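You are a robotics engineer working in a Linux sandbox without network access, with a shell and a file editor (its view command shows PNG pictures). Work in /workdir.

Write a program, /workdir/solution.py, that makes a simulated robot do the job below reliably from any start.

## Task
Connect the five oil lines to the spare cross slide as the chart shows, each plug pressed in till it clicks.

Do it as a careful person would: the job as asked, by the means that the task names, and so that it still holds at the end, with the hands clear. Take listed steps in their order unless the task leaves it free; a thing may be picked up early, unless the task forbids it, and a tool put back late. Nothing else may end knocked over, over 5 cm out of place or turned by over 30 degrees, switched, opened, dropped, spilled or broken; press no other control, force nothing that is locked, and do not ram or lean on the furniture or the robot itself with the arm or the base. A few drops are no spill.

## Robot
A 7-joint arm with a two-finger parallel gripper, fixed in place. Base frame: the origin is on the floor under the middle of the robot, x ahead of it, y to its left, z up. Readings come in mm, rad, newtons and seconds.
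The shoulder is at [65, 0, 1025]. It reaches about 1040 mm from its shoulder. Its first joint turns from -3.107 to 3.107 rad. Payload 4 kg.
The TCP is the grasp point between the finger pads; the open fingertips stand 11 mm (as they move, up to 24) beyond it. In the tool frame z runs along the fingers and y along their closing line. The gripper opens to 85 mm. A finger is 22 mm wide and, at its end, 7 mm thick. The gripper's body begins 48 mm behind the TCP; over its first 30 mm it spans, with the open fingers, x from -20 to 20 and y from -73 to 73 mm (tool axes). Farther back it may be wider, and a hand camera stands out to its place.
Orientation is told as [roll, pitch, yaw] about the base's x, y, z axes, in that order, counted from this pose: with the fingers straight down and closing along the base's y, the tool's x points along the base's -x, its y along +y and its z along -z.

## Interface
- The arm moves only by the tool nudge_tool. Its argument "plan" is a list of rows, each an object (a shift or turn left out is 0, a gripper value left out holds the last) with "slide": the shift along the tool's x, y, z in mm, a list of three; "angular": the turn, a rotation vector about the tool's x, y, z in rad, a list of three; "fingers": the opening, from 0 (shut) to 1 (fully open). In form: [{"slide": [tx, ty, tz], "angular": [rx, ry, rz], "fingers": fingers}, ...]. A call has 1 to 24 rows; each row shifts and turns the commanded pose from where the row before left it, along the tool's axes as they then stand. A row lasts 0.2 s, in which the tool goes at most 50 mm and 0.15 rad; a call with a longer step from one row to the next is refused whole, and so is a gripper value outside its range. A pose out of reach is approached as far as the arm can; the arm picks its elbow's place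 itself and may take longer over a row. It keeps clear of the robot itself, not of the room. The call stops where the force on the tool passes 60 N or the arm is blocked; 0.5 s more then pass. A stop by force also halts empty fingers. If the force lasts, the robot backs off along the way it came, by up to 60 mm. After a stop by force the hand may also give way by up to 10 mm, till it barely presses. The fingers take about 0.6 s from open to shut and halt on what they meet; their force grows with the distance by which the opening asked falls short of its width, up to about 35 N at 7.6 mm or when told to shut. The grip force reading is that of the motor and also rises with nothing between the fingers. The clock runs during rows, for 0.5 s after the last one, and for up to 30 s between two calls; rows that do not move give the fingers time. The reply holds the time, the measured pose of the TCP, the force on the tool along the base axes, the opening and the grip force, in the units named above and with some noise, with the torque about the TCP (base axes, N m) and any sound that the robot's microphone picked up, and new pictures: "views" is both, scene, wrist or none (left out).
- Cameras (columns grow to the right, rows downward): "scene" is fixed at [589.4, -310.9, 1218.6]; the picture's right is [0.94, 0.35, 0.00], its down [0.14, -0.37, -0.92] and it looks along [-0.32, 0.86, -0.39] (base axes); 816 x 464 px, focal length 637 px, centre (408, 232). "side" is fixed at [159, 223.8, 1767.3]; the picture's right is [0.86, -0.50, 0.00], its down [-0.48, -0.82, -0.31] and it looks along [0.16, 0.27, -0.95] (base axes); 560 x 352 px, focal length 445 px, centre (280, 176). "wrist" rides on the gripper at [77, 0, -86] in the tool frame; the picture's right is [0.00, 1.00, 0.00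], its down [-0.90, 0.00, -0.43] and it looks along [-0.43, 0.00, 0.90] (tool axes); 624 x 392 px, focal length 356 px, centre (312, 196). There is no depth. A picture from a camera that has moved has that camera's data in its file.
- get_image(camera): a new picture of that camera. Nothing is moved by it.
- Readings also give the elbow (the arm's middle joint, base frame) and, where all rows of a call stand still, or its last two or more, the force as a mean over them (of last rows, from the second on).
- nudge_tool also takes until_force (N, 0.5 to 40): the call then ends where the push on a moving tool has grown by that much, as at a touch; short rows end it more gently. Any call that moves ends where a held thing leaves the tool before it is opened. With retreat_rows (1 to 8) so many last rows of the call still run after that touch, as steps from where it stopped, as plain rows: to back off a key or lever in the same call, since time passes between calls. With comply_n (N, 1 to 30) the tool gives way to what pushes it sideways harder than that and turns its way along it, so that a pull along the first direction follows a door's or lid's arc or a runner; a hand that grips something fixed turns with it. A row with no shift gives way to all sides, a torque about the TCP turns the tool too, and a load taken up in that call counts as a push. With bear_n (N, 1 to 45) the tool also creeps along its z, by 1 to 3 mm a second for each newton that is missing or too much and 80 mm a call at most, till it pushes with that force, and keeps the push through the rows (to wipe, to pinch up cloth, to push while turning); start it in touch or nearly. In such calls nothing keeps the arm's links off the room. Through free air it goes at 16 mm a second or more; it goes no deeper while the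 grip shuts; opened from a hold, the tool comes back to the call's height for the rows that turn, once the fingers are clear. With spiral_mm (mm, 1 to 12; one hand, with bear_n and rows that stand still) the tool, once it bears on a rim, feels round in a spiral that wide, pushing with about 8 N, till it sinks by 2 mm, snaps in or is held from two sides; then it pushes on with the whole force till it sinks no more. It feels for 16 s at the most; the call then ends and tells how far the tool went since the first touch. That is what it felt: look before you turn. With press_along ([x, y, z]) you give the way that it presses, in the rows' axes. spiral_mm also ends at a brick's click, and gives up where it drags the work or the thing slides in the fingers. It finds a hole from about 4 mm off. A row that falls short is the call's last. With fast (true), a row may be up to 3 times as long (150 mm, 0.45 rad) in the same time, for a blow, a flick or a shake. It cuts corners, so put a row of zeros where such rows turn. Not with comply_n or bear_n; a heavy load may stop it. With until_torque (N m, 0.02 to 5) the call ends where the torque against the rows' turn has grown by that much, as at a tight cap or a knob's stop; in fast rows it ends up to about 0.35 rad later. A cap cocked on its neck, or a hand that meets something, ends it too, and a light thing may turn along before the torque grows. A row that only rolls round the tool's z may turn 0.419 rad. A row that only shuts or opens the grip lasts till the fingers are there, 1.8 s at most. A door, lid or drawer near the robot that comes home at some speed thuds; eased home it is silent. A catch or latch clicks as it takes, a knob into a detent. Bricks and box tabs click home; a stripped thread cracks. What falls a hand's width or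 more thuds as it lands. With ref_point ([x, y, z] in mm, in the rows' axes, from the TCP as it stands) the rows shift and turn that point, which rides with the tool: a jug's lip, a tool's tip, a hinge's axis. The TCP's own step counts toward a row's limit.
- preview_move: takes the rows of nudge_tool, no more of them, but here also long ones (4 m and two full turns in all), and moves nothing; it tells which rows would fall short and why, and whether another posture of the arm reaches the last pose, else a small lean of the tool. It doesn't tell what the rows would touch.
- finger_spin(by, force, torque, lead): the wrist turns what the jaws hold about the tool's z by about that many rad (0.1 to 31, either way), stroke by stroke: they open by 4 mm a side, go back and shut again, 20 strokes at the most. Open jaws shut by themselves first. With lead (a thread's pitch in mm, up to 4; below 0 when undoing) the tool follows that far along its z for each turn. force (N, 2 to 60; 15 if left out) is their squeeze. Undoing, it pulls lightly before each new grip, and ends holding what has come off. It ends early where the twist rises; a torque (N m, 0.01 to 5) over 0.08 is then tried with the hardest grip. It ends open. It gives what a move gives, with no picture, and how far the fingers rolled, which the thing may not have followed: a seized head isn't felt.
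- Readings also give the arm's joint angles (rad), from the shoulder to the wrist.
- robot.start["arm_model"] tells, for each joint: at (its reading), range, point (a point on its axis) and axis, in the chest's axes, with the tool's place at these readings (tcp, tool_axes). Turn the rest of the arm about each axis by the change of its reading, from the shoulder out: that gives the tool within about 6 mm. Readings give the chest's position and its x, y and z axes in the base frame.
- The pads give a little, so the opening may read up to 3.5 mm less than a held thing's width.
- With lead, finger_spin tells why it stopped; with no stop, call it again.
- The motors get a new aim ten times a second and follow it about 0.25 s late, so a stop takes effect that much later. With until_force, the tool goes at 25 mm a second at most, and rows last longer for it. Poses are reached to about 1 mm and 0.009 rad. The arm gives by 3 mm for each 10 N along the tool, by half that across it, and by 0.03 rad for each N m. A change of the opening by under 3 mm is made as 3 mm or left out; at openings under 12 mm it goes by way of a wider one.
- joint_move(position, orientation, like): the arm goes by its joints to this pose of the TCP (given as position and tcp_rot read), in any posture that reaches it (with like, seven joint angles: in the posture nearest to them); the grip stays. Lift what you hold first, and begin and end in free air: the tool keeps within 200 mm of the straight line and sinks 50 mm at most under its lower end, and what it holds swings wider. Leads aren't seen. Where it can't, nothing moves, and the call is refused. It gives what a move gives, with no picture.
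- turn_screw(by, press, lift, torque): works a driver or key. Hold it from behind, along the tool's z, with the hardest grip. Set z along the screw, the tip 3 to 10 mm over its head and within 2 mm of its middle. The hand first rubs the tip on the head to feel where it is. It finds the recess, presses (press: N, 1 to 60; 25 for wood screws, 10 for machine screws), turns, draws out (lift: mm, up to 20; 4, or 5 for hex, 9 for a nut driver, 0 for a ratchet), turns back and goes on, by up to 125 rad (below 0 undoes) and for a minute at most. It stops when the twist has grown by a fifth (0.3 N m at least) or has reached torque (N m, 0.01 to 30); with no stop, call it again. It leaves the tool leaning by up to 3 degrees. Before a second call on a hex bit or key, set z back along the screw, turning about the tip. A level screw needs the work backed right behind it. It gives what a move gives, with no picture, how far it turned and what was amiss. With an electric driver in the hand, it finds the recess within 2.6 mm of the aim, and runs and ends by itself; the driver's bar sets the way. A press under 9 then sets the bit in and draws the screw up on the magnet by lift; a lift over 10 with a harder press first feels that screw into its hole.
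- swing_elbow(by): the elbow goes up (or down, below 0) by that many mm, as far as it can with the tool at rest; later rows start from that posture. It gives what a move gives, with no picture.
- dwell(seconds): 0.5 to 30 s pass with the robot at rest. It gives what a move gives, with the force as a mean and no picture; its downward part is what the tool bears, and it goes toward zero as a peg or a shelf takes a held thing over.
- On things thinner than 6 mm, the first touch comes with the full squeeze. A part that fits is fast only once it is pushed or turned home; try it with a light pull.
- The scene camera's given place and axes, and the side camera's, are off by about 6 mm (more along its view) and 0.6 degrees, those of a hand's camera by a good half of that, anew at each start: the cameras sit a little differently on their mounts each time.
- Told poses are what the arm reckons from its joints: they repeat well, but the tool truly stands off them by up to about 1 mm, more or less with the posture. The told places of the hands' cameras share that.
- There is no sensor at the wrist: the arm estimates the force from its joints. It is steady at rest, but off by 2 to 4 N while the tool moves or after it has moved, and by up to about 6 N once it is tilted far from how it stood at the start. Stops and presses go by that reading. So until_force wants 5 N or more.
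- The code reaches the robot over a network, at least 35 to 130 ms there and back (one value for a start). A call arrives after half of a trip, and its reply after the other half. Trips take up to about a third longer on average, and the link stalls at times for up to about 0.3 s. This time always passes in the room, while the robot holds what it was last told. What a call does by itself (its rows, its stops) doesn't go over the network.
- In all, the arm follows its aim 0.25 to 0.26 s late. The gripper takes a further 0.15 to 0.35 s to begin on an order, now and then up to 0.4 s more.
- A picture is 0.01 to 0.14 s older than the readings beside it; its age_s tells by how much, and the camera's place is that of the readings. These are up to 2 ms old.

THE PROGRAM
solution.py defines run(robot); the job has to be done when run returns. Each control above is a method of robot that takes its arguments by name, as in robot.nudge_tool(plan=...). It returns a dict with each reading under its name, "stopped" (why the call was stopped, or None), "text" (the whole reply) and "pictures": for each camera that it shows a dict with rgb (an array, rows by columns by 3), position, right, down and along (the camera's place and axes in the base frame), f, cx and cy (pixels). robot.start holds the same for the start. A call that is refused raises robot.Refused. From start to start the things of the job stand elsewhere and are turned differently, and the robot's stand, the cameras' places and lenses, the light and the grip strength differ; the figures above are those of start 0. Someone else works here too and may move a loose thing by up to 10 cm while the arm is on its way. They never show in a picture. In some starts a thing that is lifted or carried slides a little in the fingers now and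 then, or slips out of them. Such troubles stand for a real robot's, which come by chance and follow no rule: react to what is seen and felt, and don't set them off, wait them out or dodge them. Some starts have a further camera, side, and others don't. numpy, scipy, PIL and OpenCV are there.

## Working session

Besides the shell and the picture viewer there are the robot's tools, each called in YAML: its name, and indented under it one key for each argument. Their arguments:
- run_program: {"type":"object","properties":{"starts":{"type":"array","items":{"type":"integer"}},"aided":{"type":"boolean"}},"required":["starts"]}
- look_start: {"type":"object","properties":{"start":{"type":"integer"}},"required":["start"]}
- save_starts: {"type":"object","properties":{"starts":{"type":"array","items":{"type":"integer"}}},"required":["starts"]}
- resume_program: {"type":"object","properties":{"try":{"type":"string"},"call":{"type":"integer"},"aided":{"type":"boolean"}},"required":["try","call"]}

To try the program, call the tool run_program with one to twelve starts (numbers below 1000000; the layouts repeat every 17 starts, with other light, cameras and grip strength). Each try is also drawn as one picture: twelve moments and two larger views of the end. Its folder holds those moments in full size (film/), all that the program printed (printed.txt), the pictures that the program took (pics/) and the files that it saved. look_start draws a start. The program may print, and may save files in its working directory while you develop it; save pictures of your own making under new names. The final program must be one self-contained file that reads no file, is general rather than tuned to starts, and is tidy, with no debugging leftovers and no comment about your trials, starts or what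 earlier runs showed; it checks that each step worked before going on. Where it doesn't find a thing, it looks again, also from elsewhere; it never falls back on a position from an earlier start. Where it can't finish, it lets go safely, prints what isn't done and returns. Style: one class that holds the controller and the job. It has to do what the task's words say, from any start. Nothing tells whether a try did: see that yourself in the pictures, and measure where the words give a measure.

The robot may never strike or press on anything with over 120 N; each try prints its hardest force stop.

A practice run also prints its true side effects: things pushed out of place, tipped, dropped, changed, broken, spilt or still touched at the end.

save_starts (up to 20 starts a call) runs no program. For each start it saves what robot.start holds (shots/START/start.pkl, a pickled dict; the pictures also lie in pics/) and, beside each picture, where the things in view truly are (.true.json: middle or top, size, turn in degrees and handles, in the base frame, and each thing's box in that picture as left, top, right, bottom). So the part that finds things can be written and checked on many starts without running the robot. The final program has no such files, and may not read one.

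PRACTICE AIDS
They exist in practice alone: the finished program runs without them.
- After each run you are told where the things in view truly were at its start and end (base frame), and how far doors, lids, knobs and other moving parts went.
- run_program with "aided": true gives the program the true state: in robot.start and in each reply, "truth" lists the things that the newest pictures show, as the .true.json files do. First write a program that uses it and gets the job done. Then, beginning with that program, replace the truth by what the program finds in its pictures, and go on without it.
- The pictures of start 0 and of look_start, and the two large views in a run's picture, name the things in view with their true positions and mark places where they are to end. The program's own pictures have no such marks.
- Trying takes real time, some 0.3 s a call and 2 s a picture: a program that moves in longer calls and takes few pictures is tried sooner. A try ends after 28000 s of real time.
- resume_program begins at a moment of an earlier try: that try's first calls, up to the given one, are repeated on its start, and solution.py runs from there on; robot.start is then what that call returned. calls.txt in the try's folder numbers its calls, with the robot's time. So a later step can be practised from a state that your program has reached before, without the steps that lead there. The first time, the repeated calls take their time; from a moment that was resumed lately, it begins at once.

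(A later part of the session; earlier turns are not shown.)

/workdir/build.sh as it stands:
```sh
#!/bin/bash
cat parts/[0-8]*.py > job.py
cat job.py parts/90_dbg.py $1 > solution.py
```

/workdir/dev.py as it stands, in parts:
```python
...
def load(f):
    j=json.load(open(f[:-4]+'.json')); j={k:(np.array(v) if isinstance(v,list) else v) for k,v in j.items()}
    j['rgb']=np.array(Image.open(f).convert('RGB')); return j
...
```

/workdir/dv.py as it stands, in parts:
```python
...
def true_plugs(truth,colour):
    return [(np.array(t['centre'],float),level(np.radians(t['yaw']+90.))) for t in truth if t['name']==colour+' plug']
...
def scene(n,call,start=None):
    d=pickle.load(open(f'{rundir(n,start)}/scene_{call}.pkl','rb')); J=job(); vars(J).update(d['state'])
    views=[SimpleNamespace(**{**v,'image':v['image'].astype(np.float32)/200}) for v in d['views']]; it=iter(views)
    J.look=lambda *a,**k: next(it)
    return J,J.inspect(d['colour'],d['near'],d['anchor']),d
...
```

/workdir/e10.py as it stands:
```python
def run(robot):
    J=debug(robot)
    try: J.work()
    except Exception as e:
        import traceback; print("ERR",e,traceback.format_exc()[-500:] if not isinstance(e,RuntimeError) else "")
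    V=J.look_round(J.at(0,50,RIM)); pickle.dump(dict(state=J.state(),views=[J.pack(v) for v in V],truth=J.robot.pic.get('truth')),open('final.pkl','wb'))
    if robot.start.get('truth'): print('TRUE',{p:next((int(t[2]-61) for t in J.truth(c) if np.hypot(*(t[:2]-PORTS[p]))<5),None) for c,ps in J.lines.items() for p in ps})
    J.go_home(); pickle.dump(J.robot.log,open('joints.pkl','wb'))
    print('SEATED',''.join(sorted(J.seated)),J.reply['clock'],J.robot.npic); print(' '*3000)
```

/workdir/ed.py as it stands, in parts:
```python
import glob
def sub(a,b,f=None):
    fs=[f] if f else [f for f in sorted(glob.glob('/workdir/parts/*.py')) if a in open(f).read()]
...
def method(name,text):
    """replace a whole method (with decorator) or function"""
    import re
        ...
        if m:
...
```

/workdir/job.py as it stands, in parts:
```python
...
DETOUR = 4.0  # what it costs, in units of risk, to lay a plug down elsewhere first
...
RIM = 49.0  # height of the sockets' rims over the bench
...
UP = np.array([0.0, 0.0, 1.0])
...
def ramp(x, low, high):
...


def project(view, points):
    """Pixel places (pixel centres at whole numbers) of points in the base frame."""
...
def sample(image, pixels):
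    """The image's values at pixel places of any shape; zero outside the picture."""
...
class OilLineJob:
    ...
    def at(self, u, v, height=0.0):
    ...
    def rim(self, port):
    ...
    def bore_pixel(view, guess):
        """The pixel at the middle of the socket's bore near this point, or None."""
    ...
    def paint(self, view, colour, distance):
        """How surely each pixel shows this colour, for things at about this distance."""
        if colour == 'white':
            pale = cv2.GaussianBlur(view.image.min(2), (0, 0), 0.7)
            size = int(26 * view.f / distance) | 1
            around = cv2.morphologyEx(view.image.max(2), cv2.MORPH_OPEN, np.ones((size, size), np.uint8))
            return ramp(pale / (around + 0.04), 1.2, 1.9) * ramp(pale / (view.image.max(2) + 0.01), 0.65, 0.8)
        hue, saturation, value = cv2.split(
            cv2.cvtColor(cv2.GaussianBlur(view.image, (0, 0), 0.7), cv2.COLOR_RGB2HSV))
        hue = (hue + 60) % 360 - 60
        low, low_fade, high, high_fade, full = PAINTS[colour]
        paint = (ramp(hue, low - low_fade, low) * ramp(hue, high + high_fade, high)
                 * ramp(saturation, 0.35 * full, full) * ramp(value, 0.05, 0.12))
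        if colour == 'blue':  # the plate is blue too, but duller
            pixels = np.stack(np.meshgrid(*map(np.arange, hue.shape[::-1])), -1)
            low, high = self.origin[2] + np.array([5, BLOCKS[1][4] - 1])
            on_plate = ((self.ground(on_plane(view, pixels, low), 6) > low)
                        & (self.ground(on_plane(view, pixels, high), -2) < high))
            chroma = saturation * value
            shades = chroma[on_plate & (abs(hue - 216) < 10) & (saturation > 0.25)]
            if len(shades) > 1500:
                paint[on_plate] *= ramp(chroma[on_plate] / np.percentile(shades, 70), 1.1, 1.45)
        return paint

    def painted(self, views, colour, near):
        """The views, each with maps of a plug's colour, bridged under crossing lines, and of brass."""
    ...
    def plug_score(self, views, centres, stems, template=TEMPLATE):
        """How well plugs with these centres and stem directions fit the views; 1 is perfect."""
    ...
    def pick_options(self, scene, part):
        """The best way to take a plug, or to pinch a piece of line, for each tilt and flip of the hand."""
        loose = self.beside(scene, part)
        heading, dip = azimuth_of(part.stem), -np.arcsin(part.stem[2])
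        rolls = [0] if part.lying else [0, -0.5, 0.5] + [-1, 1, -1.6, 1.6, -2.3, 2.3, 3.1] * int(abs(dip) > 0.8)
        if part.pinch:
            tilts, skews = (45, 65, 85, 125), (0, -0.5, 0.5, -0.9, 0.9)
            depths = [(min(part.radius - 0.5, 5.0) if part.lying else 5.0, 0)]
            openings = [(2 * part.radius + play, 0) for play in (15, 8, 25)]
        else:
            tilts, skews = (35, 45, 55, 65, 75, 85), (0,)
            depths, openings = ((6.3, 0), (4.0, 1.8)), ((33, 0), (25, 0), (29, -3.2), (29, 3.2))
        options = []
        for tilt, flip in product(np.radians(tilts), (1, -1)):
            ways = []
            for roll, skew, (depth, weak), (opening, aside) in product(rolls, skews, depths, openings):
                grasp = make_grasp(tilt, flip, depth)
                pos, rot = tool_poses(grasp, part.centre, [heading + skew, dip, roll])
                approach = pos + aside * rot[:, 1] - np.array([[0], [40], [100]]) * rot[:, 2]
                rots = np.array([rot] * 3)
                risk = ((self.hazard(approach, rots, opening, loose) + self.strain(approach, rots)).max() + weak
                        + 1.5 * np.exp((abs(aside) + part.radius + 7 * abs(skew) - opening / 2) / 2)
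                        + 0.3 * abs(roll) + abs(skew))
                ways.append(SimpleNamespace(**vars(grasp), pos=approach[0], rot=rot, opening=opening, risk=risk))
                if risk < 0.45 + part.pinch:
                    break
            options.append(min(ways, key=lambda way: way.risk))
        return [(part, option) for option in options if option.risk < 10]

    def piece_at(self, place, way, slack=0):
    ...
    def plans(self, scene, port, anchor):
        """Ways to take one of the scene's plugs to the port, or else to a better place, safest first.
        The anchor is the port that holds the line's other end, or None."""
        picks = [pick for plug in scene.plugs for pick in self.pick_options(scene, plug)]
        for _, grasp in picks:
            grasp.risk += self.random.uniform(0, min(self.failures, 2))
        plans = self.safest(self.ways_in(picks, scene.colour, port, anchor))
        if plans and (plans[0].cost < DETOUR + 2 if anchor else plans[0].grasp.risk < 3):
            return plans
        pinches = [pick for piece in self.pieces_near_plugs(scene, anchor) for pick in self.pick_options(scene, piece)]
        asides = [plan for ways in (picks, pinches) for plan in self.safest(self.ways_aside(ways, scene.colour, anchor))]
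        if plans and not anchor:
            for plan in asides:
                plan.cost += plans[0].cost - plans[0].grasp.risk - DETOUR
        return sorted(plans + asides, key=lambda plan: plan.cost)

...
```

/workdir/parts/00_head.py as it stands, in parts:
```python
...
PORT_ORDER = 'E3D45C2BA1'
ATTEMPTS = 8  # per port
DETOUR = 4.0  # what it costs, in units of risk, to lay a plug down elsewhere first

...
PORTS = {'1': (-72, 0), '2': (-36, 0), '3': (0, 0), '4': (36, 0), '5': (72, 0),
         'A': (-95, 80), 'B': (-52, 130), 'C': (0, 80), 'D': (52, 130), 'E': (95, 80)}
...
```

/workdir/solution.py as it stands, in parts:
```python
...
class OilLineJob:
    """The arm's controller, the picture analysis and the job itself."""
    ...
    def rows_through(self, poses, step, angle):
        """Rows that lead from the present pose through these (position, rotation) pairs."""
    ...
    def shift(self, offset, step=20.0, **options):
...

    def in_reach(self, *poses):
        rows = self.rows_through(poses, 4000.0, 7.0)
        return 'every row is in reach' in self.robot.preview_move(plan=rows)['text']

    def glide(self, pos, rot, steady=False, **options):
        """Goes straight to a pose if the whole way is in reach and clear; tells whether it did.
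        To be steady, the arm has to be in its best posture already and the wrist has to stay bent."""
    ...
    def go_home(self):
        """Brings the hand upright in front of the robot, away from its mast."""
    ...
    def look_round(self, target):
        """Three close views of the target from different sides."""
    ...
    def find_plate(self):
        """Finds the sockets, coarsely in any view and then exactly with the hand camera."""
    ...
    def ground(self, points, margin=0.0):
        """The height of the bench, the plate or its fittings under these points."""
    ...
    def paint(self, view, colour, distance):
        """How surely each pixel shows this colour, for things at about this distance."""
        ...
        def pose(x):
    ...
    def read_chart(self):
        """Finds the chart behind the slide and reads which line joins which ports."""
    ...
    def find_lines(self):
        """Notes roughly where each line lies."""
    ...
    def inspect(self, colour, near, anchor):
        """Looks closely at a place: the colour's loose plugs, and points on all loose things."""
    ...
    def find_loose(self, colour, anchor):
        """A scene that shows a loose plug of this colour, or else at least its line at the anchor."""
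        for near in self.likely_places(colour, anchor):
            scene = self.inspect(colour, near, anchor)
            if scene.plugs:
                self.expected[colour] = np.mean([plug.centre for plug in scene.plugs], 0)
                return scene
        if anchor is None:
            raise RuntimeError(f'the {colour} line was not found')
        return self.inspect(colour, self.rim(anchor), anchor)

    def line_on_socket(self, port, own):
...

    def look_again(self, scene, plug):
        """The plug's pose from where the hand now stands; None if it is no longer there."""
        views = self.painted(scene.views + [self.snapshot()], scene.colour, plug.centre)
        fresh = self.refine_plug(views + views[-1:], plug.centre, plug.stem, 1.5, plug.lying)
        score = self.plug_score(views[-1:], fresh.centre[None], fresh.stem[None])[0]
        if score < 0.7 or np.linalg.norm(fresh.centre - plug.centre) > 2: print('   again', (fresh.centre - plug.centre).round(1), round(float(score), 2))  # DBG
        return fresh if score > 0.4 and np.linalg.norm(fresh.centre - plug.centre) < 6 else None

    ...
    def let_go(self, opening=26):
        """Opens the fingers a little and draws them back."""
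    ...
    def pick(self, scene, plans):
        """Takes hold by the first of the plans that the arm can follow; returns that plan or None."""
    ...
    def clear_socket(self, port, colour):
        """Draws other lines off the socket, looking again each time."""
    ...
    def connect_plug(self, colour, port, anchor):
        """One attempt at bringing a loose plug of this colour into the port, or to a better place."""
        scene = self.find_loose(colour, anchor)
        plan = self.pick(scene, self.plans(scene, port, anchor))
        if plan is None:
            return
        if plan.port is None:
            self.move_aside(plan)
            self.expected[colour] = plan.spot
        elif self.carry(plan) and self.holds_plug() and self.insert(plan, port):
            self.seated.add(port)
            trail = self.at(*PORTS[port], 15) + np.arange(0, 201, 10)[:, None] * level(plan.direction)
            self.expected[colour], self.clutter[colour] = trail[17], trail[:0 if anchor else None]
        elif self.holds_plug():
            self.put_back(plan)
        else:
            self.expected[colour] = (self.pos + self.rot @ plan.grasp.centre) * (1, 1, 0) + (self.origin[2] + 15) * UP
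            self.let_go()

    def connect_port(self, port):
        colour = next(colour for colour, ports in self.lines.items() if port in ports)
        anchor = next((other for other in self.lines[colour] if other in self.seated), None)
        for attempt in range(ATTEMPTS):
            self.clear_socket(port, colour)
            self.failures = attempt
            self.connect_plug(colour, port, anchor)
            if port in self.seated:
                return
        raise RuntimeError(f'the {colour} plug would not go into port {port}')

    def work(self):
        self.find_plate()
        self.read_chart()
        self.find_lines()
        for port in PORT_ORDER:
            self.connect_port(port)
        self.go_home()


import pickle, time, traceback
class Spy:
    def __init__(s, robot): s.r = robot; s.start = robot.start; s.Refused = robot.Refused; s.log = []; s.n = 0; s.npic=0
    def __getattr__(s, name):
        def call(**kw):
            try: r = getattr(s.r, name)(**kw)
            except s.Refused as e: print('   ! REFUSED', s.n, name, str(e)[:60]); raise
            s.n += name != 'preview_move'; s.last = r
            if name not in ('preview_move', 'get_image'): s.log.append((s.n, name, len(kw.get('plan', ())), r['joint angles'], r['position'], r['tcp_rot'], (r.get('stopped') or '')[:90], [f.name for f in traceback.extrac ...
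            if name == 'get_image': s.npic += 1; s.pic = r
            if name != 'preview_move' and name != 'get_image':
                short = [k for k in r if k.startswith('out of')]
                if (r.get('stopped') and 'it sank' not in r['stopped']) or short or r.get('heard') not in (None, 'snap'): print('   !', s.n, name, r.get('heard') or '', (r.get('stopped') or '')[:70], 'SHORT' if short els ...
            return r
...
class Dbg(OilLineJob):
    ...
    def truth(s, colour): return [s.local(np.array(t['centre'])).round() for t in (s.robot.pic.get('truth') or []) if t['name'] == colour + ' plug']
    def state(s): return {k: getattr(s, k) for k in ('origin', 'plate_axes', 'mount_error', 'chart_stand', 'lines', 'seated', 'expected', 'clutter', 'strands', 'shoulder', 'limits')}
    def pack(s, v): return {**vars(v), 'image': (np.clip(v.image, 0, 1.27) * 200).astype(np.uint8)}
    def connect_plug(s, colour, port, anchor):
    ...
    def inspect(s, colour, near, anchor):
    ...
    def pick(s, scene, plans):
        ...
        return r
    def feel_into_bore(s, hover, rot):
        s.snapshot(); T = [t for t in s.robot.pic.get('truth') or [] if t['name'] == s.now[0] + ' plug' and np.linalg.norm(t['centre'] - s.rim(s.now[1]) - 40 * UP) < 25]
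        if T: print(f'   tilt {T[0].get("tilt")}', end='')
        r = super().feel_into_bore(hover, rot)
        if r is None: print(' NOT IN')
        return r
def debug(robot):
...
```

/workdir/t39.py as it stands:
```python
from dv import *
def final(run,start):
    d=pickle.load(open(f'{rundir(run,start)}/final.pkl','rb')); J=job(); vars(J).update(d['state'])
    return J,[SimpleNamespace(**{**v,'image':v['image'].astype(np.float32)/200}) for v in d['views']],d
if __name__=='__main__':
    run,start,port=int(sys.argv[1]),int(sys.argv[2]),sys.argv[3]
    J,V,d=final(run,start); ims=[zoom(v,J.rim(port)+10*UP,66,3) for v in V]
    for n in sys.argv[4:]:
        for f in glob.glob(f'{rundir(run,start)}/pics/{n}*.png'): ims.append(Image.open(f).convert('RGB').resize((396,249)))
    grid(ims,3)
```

View /workdir/tmp/m1.png

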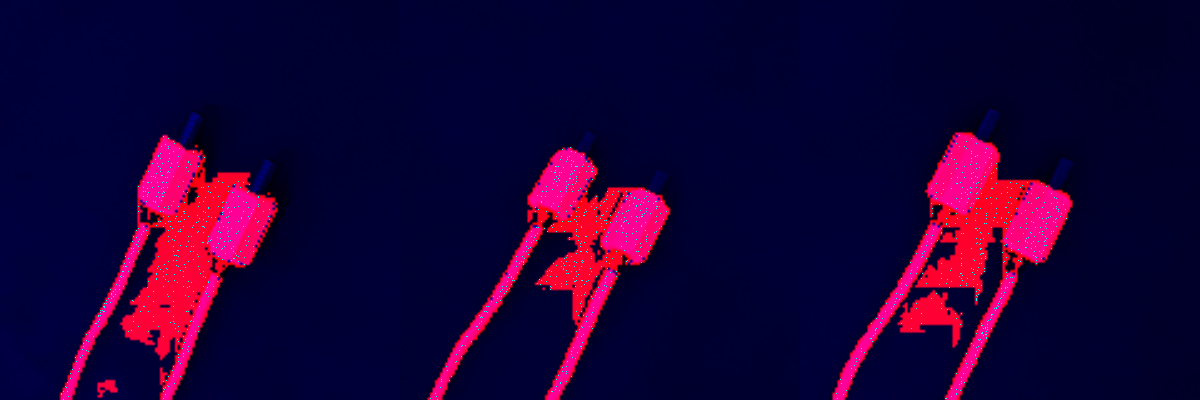

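```bash
cd /workdir && cat > t45.py <<'E'
from dv import *
from multiprocessing import Pool
def one(f):
    d=pickle.load(open(f,'rb'))
    if d['colour']!='white': return None
    run=int(f[5:8]); st=int(f.split('start')[1].split('/')[0]); call=int(f.split('_')[-1][:-4]); J,sc,d=scene(run,call,st)
    T=true_plugs(d['truth'],'white'); out=[]
    for p in sc.plugs:
        c,s=min(T,key=lambda t:np.linalg.norm(t[0]-p.centre)); out.append((p.score,np.linalg.norm(c-p.centre-(J.plate_axes@[0,0,0])),min([g.risk for _,g in J.pick_options(sc,p)],default=10)))
    return f'{run}:{st}:{call}',out,len(sc.loose['white'])
if __name__=='__main__':
    fs=sorted(f for r in (27,28,30) for f in glob.glob(f'runs/0{r}_*/scene_*.pkl'))
    with Pool(2) as p: R=[r for r in p.map(one,fs) if r]
    pickle.dump(R,open(f'tmp/w_{sys.argv[1]}.pkl','wb')); A=np.array([o for r in R for o in r[1]]); print(len(R),len(A),'score',np.percentile(A[:,0],[0,10,50]),'err',np.percentile(A[:,1],[50,90,100]),'risk>3',(A[:,2]>3).sum(),'none',[r[0] for r in R if not r[1]],[r[0] for r in R if r[1] and min(o[2] for o in r[1])>3])
E
export OMP_NUM_THREADS=1; python t45.py a; cat > p9.py <<'E'
from ed import *
sub('''            size = int(26 * view.f / distance) | 1
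            around = cv2.morphologyEx(view.image.max(2), cv2.MORPH_OPEN, np.ones((size, size), np.uint8))
            return ramp(pale / (around + 0.04), 1.2, 1.9) * ramp(pale / (view.image.max(2) + 0.01), 0.65, 0.8)
''','''            window = np.ones((int(26 * view.f / distance) | 1,) * 2, np.uint8)
            around = cv2.morphologyEx(view.image.max(2), cv2.MORPH_OPEN, window)
            return (ramp(pale / (around + 0.04), 1.2, 1.9) * ramp(pale / (view.image.max(2) + 0.01), 0.65, 0.8)
                    * ramp(pale / (cv2.dilate(pale, window, iterations=2) + 0.01), 0.38, 0.58))
''')
sub('''        for _, grasp in picks:
            grasp.risk += self.random.uniform(0, min(self.failures, 2))
''','')
sub('''            options.append(min(ways, key=lambda way: way.risk))
''','''            options.append(min(ways, key=lambda way: way.risk))
            options[-1].risk += self.random.uniform(0, min(0.7 * self.failures, 2))
''')
sub('''        if plans and not anchor:
            for plan in asides:
                plan.cost += plans[0].cost - plans[0].grasp.risk - DETOUR
''','''        inherent = plans[0].cost - plans[0].grasp.risk - DETOUR if plans and not anchor else 0
        for plan in asides:
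            plan.cost += inherent + 0.5 * self.failures
''')
E
python p9.py; ./build.sh e10.py; python t45.py b
```

```text
49 72 score [0.65 0.79 0.87] err [2.83 3.85 4.32] risk>3 21 none [] ['28:52:484', '28:61:628', '30:79:271', '30:81:374', '30:82:377', '30:82:594', '30:82:691', '30:84:310', '30:84:331', '30:84:355', '30:84:379', '30:84:403']
49 72 score [0.75 0.83 0.89] err [2.78 3.82 4.38] risk>3 17 none [] ['28:52:484', '28:61:628', '30:81:374', '30:82:594', '30:82:691', '30:84:310', '30:84:331', '30:84:355', '30:84:379', '30:84:403']
```

```bash
cd /workdir && cat > t46.py <<'E'
from t39 import *
for r in sys.argv[1:]:
  for dr in sorted(glob.glob(f'runs/0{r}_*')):
    st=int(dr.split('start')[1]); J,V,d=final(int(r),st); row=[]
    for c,ports in J.lines.items():
        W=J.painted(V,c,J.at(0,50,RIM))
        for p in ports:
            C=J.rim(p)+(12+np.arange(-4,8,.5))[:,None]*UP; s=J.plug_score(W,C,np.tile(-UP,(len(C),1)))
            body=np.mean([sample(w.maps[...,0],project(w,J.rim(p)+np.linspace(6,22,5)[:,None]*UP)).mean() for w in W])
            row.append(f'{p}:{sum(J.bore_pixel(v,J.rim(p)) is not None for v in V)}/{body:.1f}/{s.max():.1f}@{-4+.5*s.argmax():.1f}')
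    print(st,*row)
E
python t46.py 30
```

```text
70 1:1/0.8/0.4@-2.0 B:0/0.8/0.4@-2.5 2:0/0.8/0.4@-3.5 A:2/0.8/0.4@-3.5 3:2/0.6/0.4@-4.0 E:0/0.6/0.5@-4.0 4:1/0.6/0.4@-4.0 D:0/1.0/0.5@-2.0 5:0/0.6/0.3@-4.0 C:0/0.7/0.4@2.0
75 1:1/0.9/0.5@-4.0 B:1/0.8/0.4@-4.0 2:0/0.8/0.5@-2.5 A:1/0.9/0.5@-1.5 3:1/0.9/0.4@-4.0 E:0/0.9/0.5@-4.0 4:0/0.6/0.4@-3.5 D:0/1.0/0.5@-3.0 5:1/0.6/0.2@3.0 C:0/0.7/0.2@-4.0
77 1:0/0.5/0.3@-4.0 B:0/0.9/0.6@-4.0 2:2/0.4/0.3@-4.0 A:1/0.8/0.5@-3.0 3:1/0.8/0.3@-4.0 E:0/0.5/0.4@-4.0 4:0/0.5/0.2@5.5 D:0/1.0/0.5@-2.5 5:0/0.5/0.1@0.5 C:0/0.5/0.4@-3.0
79 1:1/0.8/0.5@-1.0 B:0/0.9/0.5@-4.0 2:0/0.8/0.4@-3.0 A:1/0.7/0.4@-4.0 3:1/0.6/0.5@-4.0 E:1/0.7/0.6@-4.0 4:1/0.5/0.4@-3.5 D:0/0.9/0.6@-4.0 5:0/0.5/0.3@1.5 C:0/0.6/0.4@-2.0
80 1:3/0.0/-0.0@0.0 B:1/0.9/0.5@-4.0 2:1/0.7/0.4@7.0 A:1/0.8/0.5@-4.0 3:2/0.8/0.4@-4.0 E:1/0.7/0.6@-4.0 4:1/0.8/0.4@-2.5 D:0/0.8/0.5@-4.0 5:0/0.5/0.2@-4.0 C:0/0.7/0.4@-2.5
81 1:1/0.9/0.5@-4.0 B:0/1.0/0.6@-4.0 2:0/0.6/0.4@-4.0 A:1/0.4/0.3@-2.0 3:1/0.6/0.3@-4.0 E:1/0.9/0.5@2.5 4:0/0.6/0.3@-4.0 D:1/0.9/0.4@-4.0 5:0/0.5/0.2@4.5 C:0/0.4/0.2@-4.0
82 1:3/0.0/-0.0@-4.0 B:0/0.9/0.5@-4.0 2:0/0.6/0.5@1.0 A:0/0.7/0.6@-4.0 3:1/0.5/0.4@1.5 E:2/0.8/0.5@-4.0 4:1/0.6/0.5@-3.5 D:0/1.0/0.5@-3.0 5:0/0.6/0.2@0.5 C:0/0.8/0.4@-3.0
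84 1:1/0.9/0.5@-2.0 B:0/0.9/0.6@-3.5 2:1/0.7/0.4@-3.5 A:0/0.9/0.5@-1.5 3:0/0.8/0.4@-4.0 E:0/1.0/0.6@-4.0 4:1/0.5/0.3@1.5 D:0/0.9/0.5@-2.0 5:0/0.7/0.3@-3.0 C:0/0.7/0.4@-3.5
```

```bash
cd /workdir && cat > p10.py <<'E'
from ed import *
method('in_reach','''    def in_reach(self, *poses):
        try:
            preview = self.robot.preview_move(plan=self.rows_through(poses, 4000.0, 7.0))
        except self.robot.Refused:
            return False
        return 'every row is in reach' in preview['text']''')
sub('''        if anchor is None:
            raise RuntimeError(f'the {colour} line was not found')
        return self.inspect(colour, self.rim(anchor), anchor)
''','''        return anchor and self.inspect(colour, self.rim(anchor), anchor)
''')
sub('''"""A scene that shows a loose plug of this colour, or else at least its line at the anchor."""''','''"""A scene that shows a loose plug of this colour, else one of its line at the anchor, else None."""''')
sub("        plan = self.pick(scene, self.plans(scene, port, anchor))\n","        plan = scene and self.pick(scene, self.plans(scene, port, anchor))\n")
sub('''    def look_again(self, scene, plug):''','''    def empty_ports(self):
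        """Looks over all ports, and returns those that show a bore and no plug of their colour."""
        middle = self.at(0, 50, RIM)
        views = self.look_round(middle)
        empty = set()
        for colour, ports in self.lines.items():
            for port in ports:
                body = self.rim(port) + np.linspace(6, 22, 5)[:, None] * UP
                shown = [sample(self.paint(view, colour, 300), project(view, body)) for view in views]
                if np.mean(shown) < 0.2 and any(self.bore_pixel(view, self.rim(port)) is not None for view in views):
                    empty.add(port)
        return empty

    def look_again(self, scene, plug):''')
method('connect_port','''    def connect_port(self, port):
        colour = next(colour for colour, ports in self.lines.items() if port in ports)
        anchor = next((other for other in self.lines[colour] if other in self.seated), None)
        for attempt in range(ATTEMPTS):
            if port not in self.seated:
                self.clear_socket(port, colour)
                self.failures = attempt
                self.connect_plug(colour, port, anchor)''')
method('work','''    def work(self):
        self.find_plate()
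        self.read_chart()
        self.find_lines()
        for _ in range(ROUNDS):
            for port in PORT_ORDER:
                self.connect_port(port)
            self.seated -= self.empty_ports()
            if self.seated == set(PORTS):
                return

    def finish(self):
        """Sets down whatever is still held, takes the hand away and tells what is not done."""
        if self.reply['grip_force'] > 10:
            self.shift((self.ground(self.pos, 30) + 30 - self.pos[2]).clip(max=0) * UP, step=5.0, until_force=9)
            self.let_go()
        self.go_home()
        missing = [port for port in PORTS if port not in self.seated]
        if missing:
            print('Not done: no plug is pressed home in', ', '.join(missing))
        else:
            print('All five lines are connected.')''')
sub("ATTEMPTS = 8  # per port\n","ROUNDS, ATTEMPTS = 2, 8  # over all ports, and per port in a round\n")
open('parts/95_run.txt','w').write('''

def run(robot):
    job = OilLineJob(robot)
    try:
        job.work()
    except (RuntimeError, ValueError, robot.Refused) as error:
        print('Stopped:', error)
    job.finish()
''')
sub("    def feel_into_bore(s, hover, rot):","""    def empty_ports(s):
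        keep = []; lr = s.look_round; s.look_round = lambda t: keep.append(lr(t)) or keep[0]; r = super().empty_ports(); del s.look_round
        pickle.dump(dict(state=s.state(), views=[s.pack(v) for v in keep[0]], truth=s.robot.pic.get('truth')), open('final.pkl', 'wb'))
        print('EMPTY', r, 'TRUE', *[f'{p}:{next((int(t[2] - 60) for t in s.truth(c) if np.hypot(*(t[:2] - PORTS[p])) < 5), None)}' for c, ps in s.lines.items() for p in ps])
        return r
    def feel_into_bore(s, hover, rot):""")
open('e10.py','w').write('''def run(robot):
    J=debug(robot)
    try: J.work()
    except Exception as e: print("ERR",e,traceback.format_exc()[-500:] if not isinstance(e,RuntimeError) else "")
    J.finish(); pickle.dump(J.robot.log,open('joints.pkl','wb'))
    print('SEATED',''.join(sorted(J.seated)),J.reply['clock'],J.robot.npic); print(' '*3000)
''')
E
python p10.py; sed -i 's/^ROUNDS, ATTEMPTS = 2, 8/ROUNDS, ATTEMPTS = 2, 6/' parts/00_head.py; ./build.sh e10.py; python -m pyflakes solution.py 2>&1 | head; cat > sum.py <<'E'
"""compact log: only attempts that were not plain"""
import re,glob,sys
for d in sorted(glob.glob(f'runs/{int(sys.argv[1]):03d}_start{sys.argv[2] if len(sys.argv)>2 else "*"}')):
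    t=open(d+'/printed.txt').read(); t=re.sub(r' +',' ',t); t=re.sub(r'(\d)\.(?=[ \]])',r'\1',t).replace('[ ','[').replace(' ]',']')
    t=re.sub(r' ! \d+ swing_elbow SHORT.*\n','',t); t=re.sub(r' ! REFUSED \d+ joint_move.*\n',' RF',t); t=t.replace('nudge_tool ','').replace('stopped in row','row')
    t=re.sub(r'; the commanded pose.*|the force on the tool changed.*?aske?|\] \[-?\d+\.\d, .*?\]','',t); t=t.replace('the arm was blocked','BLOCKED').replace('the held thing left the tool','DROP')
    t=re.sub(r' line near socket.*\n','',t); t=re.sub(r' again.*\n','',t)
    print('==',d[5:]); plain=[]
    for b in re.split(r'(?=# \d+ )|(?=EMPTY)',t):
        m=re.match(r'# \d+ t=\d+ \w+->(\w)',b)
        if m and not re.search(r'!|ASIDE|FAILED|NO PLAN|NOT IN|DRAWN|z[1-9]\n|EMPTY',b) and 'left' in b:
            sh=re.search(r'shoulder (\S+ \S+);',b); k=re.search(r'taps((?: -?\d+\.\d)*)',b); plain.append(m[1]+f"({len(k[1].split())}{' sh'+sh[1] if sh else ''}{' RF'*('RF' in b)})"); continue
        if plain: print('  ok',*plain); plain=[]
        b=re.sub(r'true.*','',b); b=re.sub(r' (top|spin) -?\d+| t=\d+| eased \S+( z-?\d+)?;','',b)
        if b.strip(): print(' ',' |'.join(l for l in b.split('\n') if l.strip())[:420])
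E
python sum.py 30 81
```

```text
python3.13: No module named pyflakes
== 030_start81
  ok E(1) 3(3) D(1 RF) 4(1) 5(1)
  # 338 white->C | 346 saw [201 129 8] h38 d0 s0.90  | 354 pick ok #0 cost 5.1 risk 0.4 ASIDE tilt 85/1 head 0 trail 15 open 18.5
  # 366 white->C | 374 saw [256 52 8] h-3 d0 s0.83  | 381 pick ok #0 cost 6.3 risk 0.0 ASIDE PINCH 38.0 [218 54 14]>[237 95 9] tilt 85/1 head 0 trail 30 open 3.1
  ok C(1) 2(1) B(1) A(1)
  # 648 red->1 | 654 saw [-130 247 8] h162 d0 s0.77  | 661 pick ok #0 cost 5.9 risk 0.2 ASIDE PINCH 38.0 [-94 236 9]>[-217 225 9] tilt 65/1 head 0 trail 150 open 2.8
```

```bash
cd /workdir && cat > p11.py <<'E'
from ed import *
sub('''        inherent = plans[0].cost - plans[0].grasp.risk - DETOUR if plans and not anchor else 0
        for plan in asides:
            plan.cost += inherent + 0.5 * self.failures
''','''        onward = plans[0].cost - plans[0].grasp.risk if plans else DETOUR
        for plan in asides:
            plan.cost += (0.4 * onward if anchor else onward - DETOUR) + 0.5 * self.failures
''')
E
python p11.py; ./build.sh e10.py; OMP_NUM_THREADS=1 python t22.py 30:81:346:C 30:81:374:C 30:84:310:5 2>&1 | cut -c1-120
```

```text
30:81:346:C 17.9 s [(38.0, 172, 104, 10), (54.0, 161, 93, 13), (70.0, 150, 81, 14), (86.0, 139, 71, 13), (102.0, 129, 64
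   cost 6.4 risk 1.6 C tilt 65/1 head -165 trail -48 spin 156 top 243
   cost 7.0 risk 0.4 None tilt 85/1 head 0 trail 15 spin -24 top 53 0 True [201. 129.   8.] [256.  49.   9.]
   cost 7.1 risk 0.4 None tilt 85/-1 head 0 trail 15 spin -24 top 53 0 True [201. 129.   8.] [256.  49.   9.]
30:81:374:C 16.3 s [(38.0, 218, 54, 14), (54.0, 203, 53, 17), (70.0, 187, 50, 19), (86.0, 171, 49, 20), (102.0, 155, 48,
   cost 8.2 risk 0.0 None tilt 65/1 head 0 trail 30 spin 32 top 94 38.0 False [218.  54.  14.] [237.  95.   9.]
   cost 8.2 risk 0.0 None tilt 85/1 head 0 trail 30 spin 32 top 92 38.0 False [218.  54.  14.] [237.  95.   9.]
   cost 8.2 risk 0.0 None tilt 85/-1 head 0 trail 30 spin 32 top 92 38.0 False [218.  54.  14.] [237.  95.   9.]
30:84:310:5 32.0 s [(38.0, -320, 103, 7), (54.0, -317, 88, 3), (70.0, -318, 72, 8), (86.0, -318, 56, 3), (102.0, -320, 3
   cost 7.2 risk 0.1 None tilt 85/1 head 0 trail -147 spin 137 top 116 62.0 False [-317.   80.    9.] [-410.   20.    9.
   cost 7.4 risk 0.3 None tilt 65/1 head 0 trail -147 spin 137 top 118 62.0 False [-317.   80.    9.] [-410.   20.    9.
   cost 7.5 risk 0.1 None tilt 85/-1 head 0 trail -147 spin -223 top 116 62.0 False [-317.   80.    9.] [-410.   20.    
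```

run_program:
  starts: [92,97,99,101,94,86,90,100]
  aided: true

```text
start 92: the program ran to its end; ended at 1547 s after 992 calls; force stops 1, the hardest at 75 N; side effects: none; picture: runs/031_start92/film.png
truly, at the start (base frame, mm): red oil line middle [596.0, 251.0, 743.0]; red plug middle [655.0, 327.0, 748.0], turned -49.0 degrees; red plug middle [681.0, 297.0, 748.0], turned -49.0 degrees; blue oil line middle [134.0, 448.0, 743.0]; blue plug middle [208.0, 511.0, 748.0], turned -57.0 degrees; blue plug middle [226.0, 477.0, 748.0], turned -63.0 degrees; yellow oil line middle [430.0, 162.0, 743.0]; yellow plug middle [465.0, 252.0, 748.0], turned -33.0 degrees; yellow plug middle [498.0, 230.0, 748.0], turned -33.0 degrees; green oil line middle [-73.0, 608.0, 743.0]; green plug middle [8.0, 661.0, 748.0], turned -69.0 degrees; green plug middle [22.0, 624.0, 748.0], turned -69.0 degrees; white oil line middle [127.0, 535.0, 743.0]; white plug middle [144.0, 630.0, 748.0], turned -22.0 degrees; white plug middle [182.0, 616.0, 748.0], turned -22.0 degrees; oil line chart middle [520.0, 594.0, 873.0], turned -35.0 degrees
truly, at the end (base frame, mm): red oil line middle [309.0, 449.0, 815.0]; red plug middle [278.0, 407.0, 801.0], turned 147.0 degrees; red plug middle [383.0, 485.0, 801.0], turned -90.0 degrees; blue oil line middle [324.0, 423.0, 882.0]; blue plug middle [303.0, 382.0, 801.0], turned 29.0 degrees; blue plug middle [318.0, 480.0, 801.0], turned -6.0 degrees; yellow oil line middle [393.0, 327.0, 829.0]; yellow plug middle [328.0, 356.0, 801.0], turned -136.0 degrees; yellow plug middle [452.0, 346.0, 801.0], turned 58.0 degrees; green oil line middle [412.0, 319.0, 825.0]; green plug middle [457.0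, 411.0, 801.0], turned 74.0 degrees; green plug middle [353.0, 331.0, 801.0], turned -120.0 degrees; white oil line middle [355.0, 373.0, 818.0]; white plug middle [385.0, 413.0, 801.0], turned 56.0 degrees; white plug middle [379.0, 305.0, 801.0], turned -77.0 degrees; oil line chart middle [520.0, 594.0, 873.0], turned -35.0 degrees

start 97: the program ran to its end; ended at 1743 s after 1223 calls; force stops 0; side effects: none; picture: runs/031_start97/film.png
truly, at the start (base frame, mm): red oil line middle [619.0, 115.0, 743.0]; red plug middle [653.0, 205.0, 748.0], turned -32.0 degrees; red plug middle [687.0, 184.0, 748.0], turned -32.0 degrees; blue oil line middle [283.0, 548.0, 743.0]; blue plug middle [321.0, 631.0, 748.0], turned -24.0 degrees; blue plug middle [357.0, 615.0, 748.0], turned -24.0 degrees; yellow oil line middle [518.0, 234.0, 743.0]; yellow plug middle [527.0, 330.0, 748.0], turned -17.0 degrees; yellow plug middle [565.0, 318.0, 748.0], turned -17.0 degrees; green oil line middle [104.0, 769.0, 743.0]; green plug middle [178.0, 831.0, 748.0], turned -62.0 degrees; green plug middle [197.0, 796.0, 748.0], turned -62.0 degrees; white oil line middle [257.0, 674.0, 743.0]; white plug middle [303.0, 759.0, 748.0], turned -41.0 degrees; white plug middle [334.0, 733.0, 748.0], turned -41.0 degrees
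truly, at the end (base frame, mm): red oil line middle [399.0, 532.0, 841.0]; red plug middle [454.0, 556.0, 801.0], turned 150.0 degrees; red plug middle [347.0, 478.0, 801.0], turned -30.0 degrees; blue oil line middle [428.0, 507.0, 843.0]; blue plug middle [373.0, 453.0, 801.0], turned 136.0 degrees; blue plug middle [388.0, 551.0, 801.0], turned 61.0 degrees; yellow oil line middle [451.0, 461.0, 823.0]; yellow plug middle [399.0, 427.0, 801.0], turned -26.0 degrees; yellow plug middle [522.0, 417.0, 801.0], turned 70.0 degrees; green oil line middle [493.0, 417.0, 822.0]; green plug middle [527.0, 482.0, 801.0], turned 122.0 degrees; green plug middle [424.0, 402.0, 801.0], turned 150.0 degrees; white oil line middle [404.0, 428.0, 836.0]; white plug middle [455.0, 484.0, 801.0], turned 34.0 degrees; white plug middle [450.0, 376.0, 801.0], turned -133.0 degrees

start 99: the program ran to its end; ended at 1889 s after 1200 calls; force stops 0; side effects: none; picture: runs/031_start99/film.png
truly, at the start (base frame, mm): red oil line middle [649.0, 199.0, 743.0]; red plug middle [711.0, 273.0, 748.0], turned -52.0 degrees; red plug middle [736.0, 242.0, 748.0], turned -52.0 degrees; blue oil line middle [184.0, 511.0, 743.0]; blue plug middle [240.0, 590.0, 748.0], turned -47.0 degrees; blue plug middle [267.0, 561.0, 748.0], turned -47.0 degrees; yellow oil line middle [528.0, 299.0, 743.0]; yellow plug middle [612.0, 351.0, 748.0], turned -76.0 degrees; yellow plug middle [622.0, 312.0, 748.0], turned -76.0 degrees; green oil line middle [208.0, 756.0, 743.0]; green plug middle [207.0, 854.0, 748.0], turned -12.0 degrees; green plug middle [246.0, 843.0, 748.0], turned -9.0 degrees; white oil line middle [228.0, 672.0, 743.0]; white plug middle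 [281.0, 754.0, 748.0], turned -43.0 degrees; white plug middle [304.0, 728.0, 748.0], turned -43.0 degrees
truly, at the end (base frame, mm): red oil line middle [412.0, 484.0, 814.0]; red plug middle [454.0, 556.0, 801.0], turned 89.0 degrees; red plug middle [348.0, 478.0, 801.0], turned -102.0 degrees; blue oil line middle [434.0, 507.0, 843.0]; blue plug middle [373.0, 453.0, 801.0], turned 151.0 degrees; blue plug middle [388.0, 551.0, 801.0], turned 76.0 degrees; yellow oil line middle [458.0, 455.0, 816.0]; yellow plug middle [399.0, 427.0, 801.0], turned -61.0 degrees; yellow plug middle [522.0, 417.0, 801.0], turned 137.0 degrees; green oil line middle [505.0, 418.0, 822.0]; green plug middle [424.0, 402.0, 801.0], turned -90.0 degrees; green plug middle [527.0, 482.0, 801.0], turned 60.0 degrees; white oil line middle [471.0, 447.0, 821.0]; white plug middle [455.0, 483.0, 801.0], turned 149.0 degrees; white plug middle [450.0, 376.0, 801.0], turned -161.0 degrees

start 101: the program ran to its end; ended at 1941 s after 1217 calls; force stops 0; side effects: none; picture: runs/031_start101/film.png
truly, at the start (base frame, mm): red oil line middle [607.0, 70.0, 743.0]; red plug middle [684.0, 128.0, 748.0], turned -65.0 degrees; red plug middle [701.0, 92.0, 748.0], turned -65.0 degrees; blue oil line middle [251.0, 482.0, 743.0]; blue plug middle [331.0, 534.0, 748.0], turned -66.0 degrees; blue plug middle [346.0, 499.0, 748.0], turned -68.0 degrees; yellow oil line middle [561.0, 135.0, 743.0]; yellow plug middle [583.0, 229.0, 748.0], turned -25.0 degrees; yellow plug middle [619.0, 212.0, 748.0], turned -25.0 degrees; green oil line middle [86.0, 615.0, 743.0]; green plug middle [161.0, 676.0, 748.0], turned -63.0 degrees; green plug middle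 [180.0, 640.0, 748.0], turned -63.0 degrees; white oil line middle [205.0, 552.0, 753.0]; white plug middle [276.0, 613.0, 748.0], turned 132.0 degrees; white plug middle [291.0, 589.0, 748.0], turned 106.0 degrees
truly, at the end (base frame, mm): red oil line middle [396.0, 385.0, 816.0]; red plug middle [348.0, 336.0, 801.0], turned -150.0 degrees; red plug middle [454.0, 414.0, 801.0], turned -60.0 degrees; blue oil line middle [342.0, 344.0, 856.0]; blue plug middle [388.0, 409.0, 801.0], turned 0.0 degrees; blue plug middle [373.0, 311.0, 801.0], turned 45.0 degrees; yellow oil line middle [439.0, 270.0, 882.0]; yellow plug middle [399.0, 286.0, 801.0], turned 60.0 degrees; yellow plug middle [522.0, 275.0, 801.0], turned 44.0 degrees; green oil line middle [503.0, 274.0, 832.0]; green plug middle [424.0, 260.0, 801.0], turned -76.0 degrees; green plug middle [527.0, 341.0, 801.0], turned 59.0 degrees; white oil line middle [441.0, 286.0, 887.0]; white plug middle [455.0, 342.0, 801.0], turned 41.0 degrees; white plug middle [450.0, 235.0, 801.0], turned -15.0 degrees; oil line chart middle [599.0, 539.0, 873.0], turned -52.0 degrees

start 94: the program ran to its end; ended at 1650 s after 1116 calls; force stops 0; side effects: none; picture: runs/031_start94/film.png
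truly, at the start (base frame, mm): red oil line middle [643.0, 164.0, 743.0]; red plug middle [722.0, 220.0, 748.0], turned -67.0 degrees; red plug middle [738.0, 183.0, 748.0], turned -67.0 degrees; blue oil line middle [209.0, 459.0, 745.0]; blue plug middle [277.0, 527.0, 748.0], turned -56.0 degrees; blue plug middle [294.0, 504.0, 748.0], turned -50.0 degrees; yellow oil line middle [556.0, 216.0, 743.0]; yellow plug middle [607.0, 298.0, 748.0], turned -43.0 degrees; yellow plug middle [636.0, 271.0, 748.0], turned -43.0 degrees; green oil line middle [21.0, 537.0, 743.0]; green plug middle [45.0, 631.0, 748.0], turned -27.0 degrees; green plug middle [81.0, 613.0, 748.0], turned -27.0 degrees; white oil line middle [232.0, 525.0, 743.0]; white plug middle [229.0, 622.0, 748.0], turned -13.0 degrees; white plug middle [269.0, 615.0, 748.0], turned -10.0 degrees
truly, at the end (base frame, mm): red oil line middle [341.0, 487.0, 829.0]; red plug middle [418.0, 450.0, 801.0], turned -91.0 degrees; red plug middle [339.0, 520.0, 749.0], turned 150.0 degrees; blue oil line middle [333.0, 381.0, 879.0]; blue plug middle [338.0, 347.0, 801.0], turned 29.0 degrees; blue plug middle [353.0, 445.0, 801.0], turned -31.0 degrees; yellow oil line middle [390.0, 345.0, 826.0]; yellow plug middle [363.0, 321.0, 801.0], turned -166.0 degrees; yellow plug middle [487.0, 311.0, 801.0], turned 44.0 degrees; green oil line middle [455.0, 306.0, 825.0]; green plug middle [492.0, 376.0, 801.0], turned 60.0 degrees; green plug middle [389.0, 296.0, 801.0], turned 165.0 degrees; white oil line middle [395.0, 326.0, 881.0]; white plug middle [414.0, 270.0, 801.0], turned -151.0 degrees; white plug middle [420.0, 378.0, 801.0], turned -91.0 degrees

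start 86: the program ran to its end; ended at 1981 s after 1250 calls; force stops 0; side effects: none; picture: runs/031_start86/film.png
truly, at the start (base frame, mm): red oil line middle [638.0, 181.0, 751.0]; red plug middle [721.0, 229.0, 748.0], turned -71.0 degrees; red plug middle [734.0, 191.0, 748.0], turned -71.0 degrees; blue oil line middle [250.0, 468.0, 743.0]; blue plug middle [308.0, 545.0, 748.0], turned -49.0 degrees; blue plug middle [335.0, 515.0, 748.0], turned -49.0 degrees; yellow oil line middle [567.0, 63.0, 743.0]; yellow plug middle [584.0, 158.0, 748.0], turned -22.0 degrees; yellow plug middle [621.0, 143.0, 748.0], turned -22.0 degrees; green oil line middle [239.0, 665.0, 743.0]; green plug middle [330.0, 700.0, 748.0], turned -81.0 degrees; green plug middle [336.0, 661.0, 748.0], turned -81.0 degrees; white oil line middle [103.0, 507.0, 743.0]; white plug middle [185.0, 558.0, 748.0], turned -70.0 degrees; white plug middle [199.0, 520.0, 748.0], turned -70.0 degrees
truly, at the end (base frame, mm): red oil line middle [409.0, 337.0, 856.0]; red plug middle [348.0, 337.0, 801.0], turned -90.0 degrees; red plug middle [454.0, 414.0, 801.0], turned 44.0 degrees; blue oil line middle [350.0, 342.0, 858.0]; blue plug middle [373.0, 311.0, 801.0], turned 12.0 degrees; blue plug middle [388.0, 409.0, 801.0], turned -103.0 degrees; yellow oil line middle [450.0, 322.0, 827.0]; yellow plug middle [522.0, 276.0, 801.0], turned 76.0 degrees; yellow plug middle [399.0, 286.0, 801.0], turned 180.0 degrees; green oil line middle [473.0, 313.0, 858.0]; green plug middle [424.0, 260.0, 801.0], turned 180.0 degrees; green plug middle [527.0, 341.0, 801.0], turned 58.0 degrees; white oil line middle [432.0, 301.0, 812.0]; white plug middle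 [455.0, 342.0, 801.0], turned 88.0 degrees; white plug middle [450.0, 235.0, 801.0], turned -140.0 degrees

start 90: the program ran to its end; ended at 1389 s after 966 calls; force stops 0; side effects: none; picture: runs/031_start90/film.png
truly, at the start (base frame, mm): red oil line middle [553.0, 200.0, 743.0]; red plug middle [638.0, 246.0, 748.0], turned -73.0 degrees; red plug middle [649.0, 208.0, 748.0], turned -73.0 degrees; blue oil line middle [110.0, 395.0, 743.0]; blue plug middle [164.0, 475.0, 748.0], turned -45.0 degrees; blue plug middle [192.0, 447.0, 748.0], turned -45.0 degrees; yellow oil line middle [403.0, 193.0, 743.0]; yellow plug middle [476.0, 260.0, 748.0], turned -70.0 degrees; yellow plug middle [490.0, 222.0, 748.0], turned -70.0 degrees; green oil line middle [181.0, 621.0, 743.0]; green plug middle [230.0, 705.0, 748.0], turned -42.0 degrees; green plug middle [260.0, 678.0, 748.0], turned -42.0 degrees; white oil line middle [113.0, 593.0, 745.0]; white plug middle [200.0, 632.0, 748.0], turned -80.0 degrees; white plug middle [211.0, 593.0, 748.0], turned -78.0 degrees
truly, at the end (base frame, mm): red oil line middle [315.0, 385.0, 853.0]; red plug middle [348.0, 450.0, 801.0], turned -76.0 degrees; red plug middle [242.0, 372.0, 801.0], turned 32.0 degrees; blue oil line middle [324.0, 400.0, 831.0]; blue plug middle [267.0, 347.0, 801.0], turned 107.0 degrees; blue plug middle [282.0, 445.0, 801.0], turned 31.0 degrees; yellow oil line middle [340.0, 280.0, 814.0]; yellow plug middle [293.0, 321.0, 801.0], turned -60.0 degrees; yellow plug middle [416.0, 311.0, 801.0], turned -119.0 degrees; green oil line middle [382.0, 306.0, 831.0]; green plug middle [421.0, 376.0, 801.0], turned 46.0 degrees; green plug middle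 [318.0, 296.0, 801.0], turned 165.0 degrees; white oil line middle [371.0, 323.0, 850.0]; white plug middle [349.0, 378.0, 801.0], turned -119.0 degrees; white plug middle [344.0, 270.0, 801.0], turned -105.0 degrees

start 100: the program ran to its end; ended at 3185 s after 2056 calls; force stops 0; side effects: none; picture: runs/031_start100/film.png
truly, at the start (base frame, mm): red oil line middle [629.0, 158.0, 743.0]; red plug middle [714.0, 202.0, 748.0], turned -75.0 degrees; red plug middle [725.0, 163.0, 748.0], turned -75.0 degrees; blue oil line middle [264.0, 557.0, 746.0]; blue plug middle [354.0, 586.0, 748.0], turned -84.0 degrees; blue plug middle [362.0, 551.0, 748.0], turned -84.0 degrees; yellow oil line middle [461.0, 130.0, 743.0]; yellow plug middle [519.0, 207.0, 748.0], turned -48.0 degrees; yellow plug middle [545.0, 177.0, 748.0], turned -48.0 degrees; green oil line middle [169.0, 671.0, 743.0]; green plug middle [213.0, 757.0, 748.0], turned -39.0 degrees; green plug middle [245.0, 732.0, 748.0], turned -39.0 degrees; white oil line middle [281.0, 586.0, 743.0]; white plug middle [302.0, 680.0, 748.0], turned -25.0 degrees; white plug middle [339.0, 664.0, 748.0], turned -24.0 degrees
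truly, at the end (base frame, mm): red oil line middle [425.0, 543.0, 789.0]; red plug middle [469.0, 684.0, 748.0], turned -27.0 degrees; red plug middle [419.0, 450.0, 801.0], turned 75.0 degrees; blue oil line middle [313.0, 371.0, 818.0]; blue plug middle [352.0, 445.0, 801.0], turned 148.0 degrees; blue plug middle [338.0, 347.0, 801.0], turned 32.0 degrees; yellow oil line middle [419.0, 335.0, 833.0]; yellow plug middle [363.0, 321.0, 801.0], turned -151.0 degrees; yellow plug middle [487.0, 311.0, 801.0], turned 70.0 degrees; green oil line middle [413.0, 343.0, 859.0]; green plug middle [389.0, 296.0, 801.0], turned -167.0 degrees; green plug middle [492.0, 376.0, 801.0], turned 60.0 degrees; white oil line middle [389.0, 323.0, 871.0]; white plug middle [414.0, 270.0, 801.0], turned -135.0 degrees; white plug middle [420.0, 377.0, 801.0], turned -115.0 degrees
```

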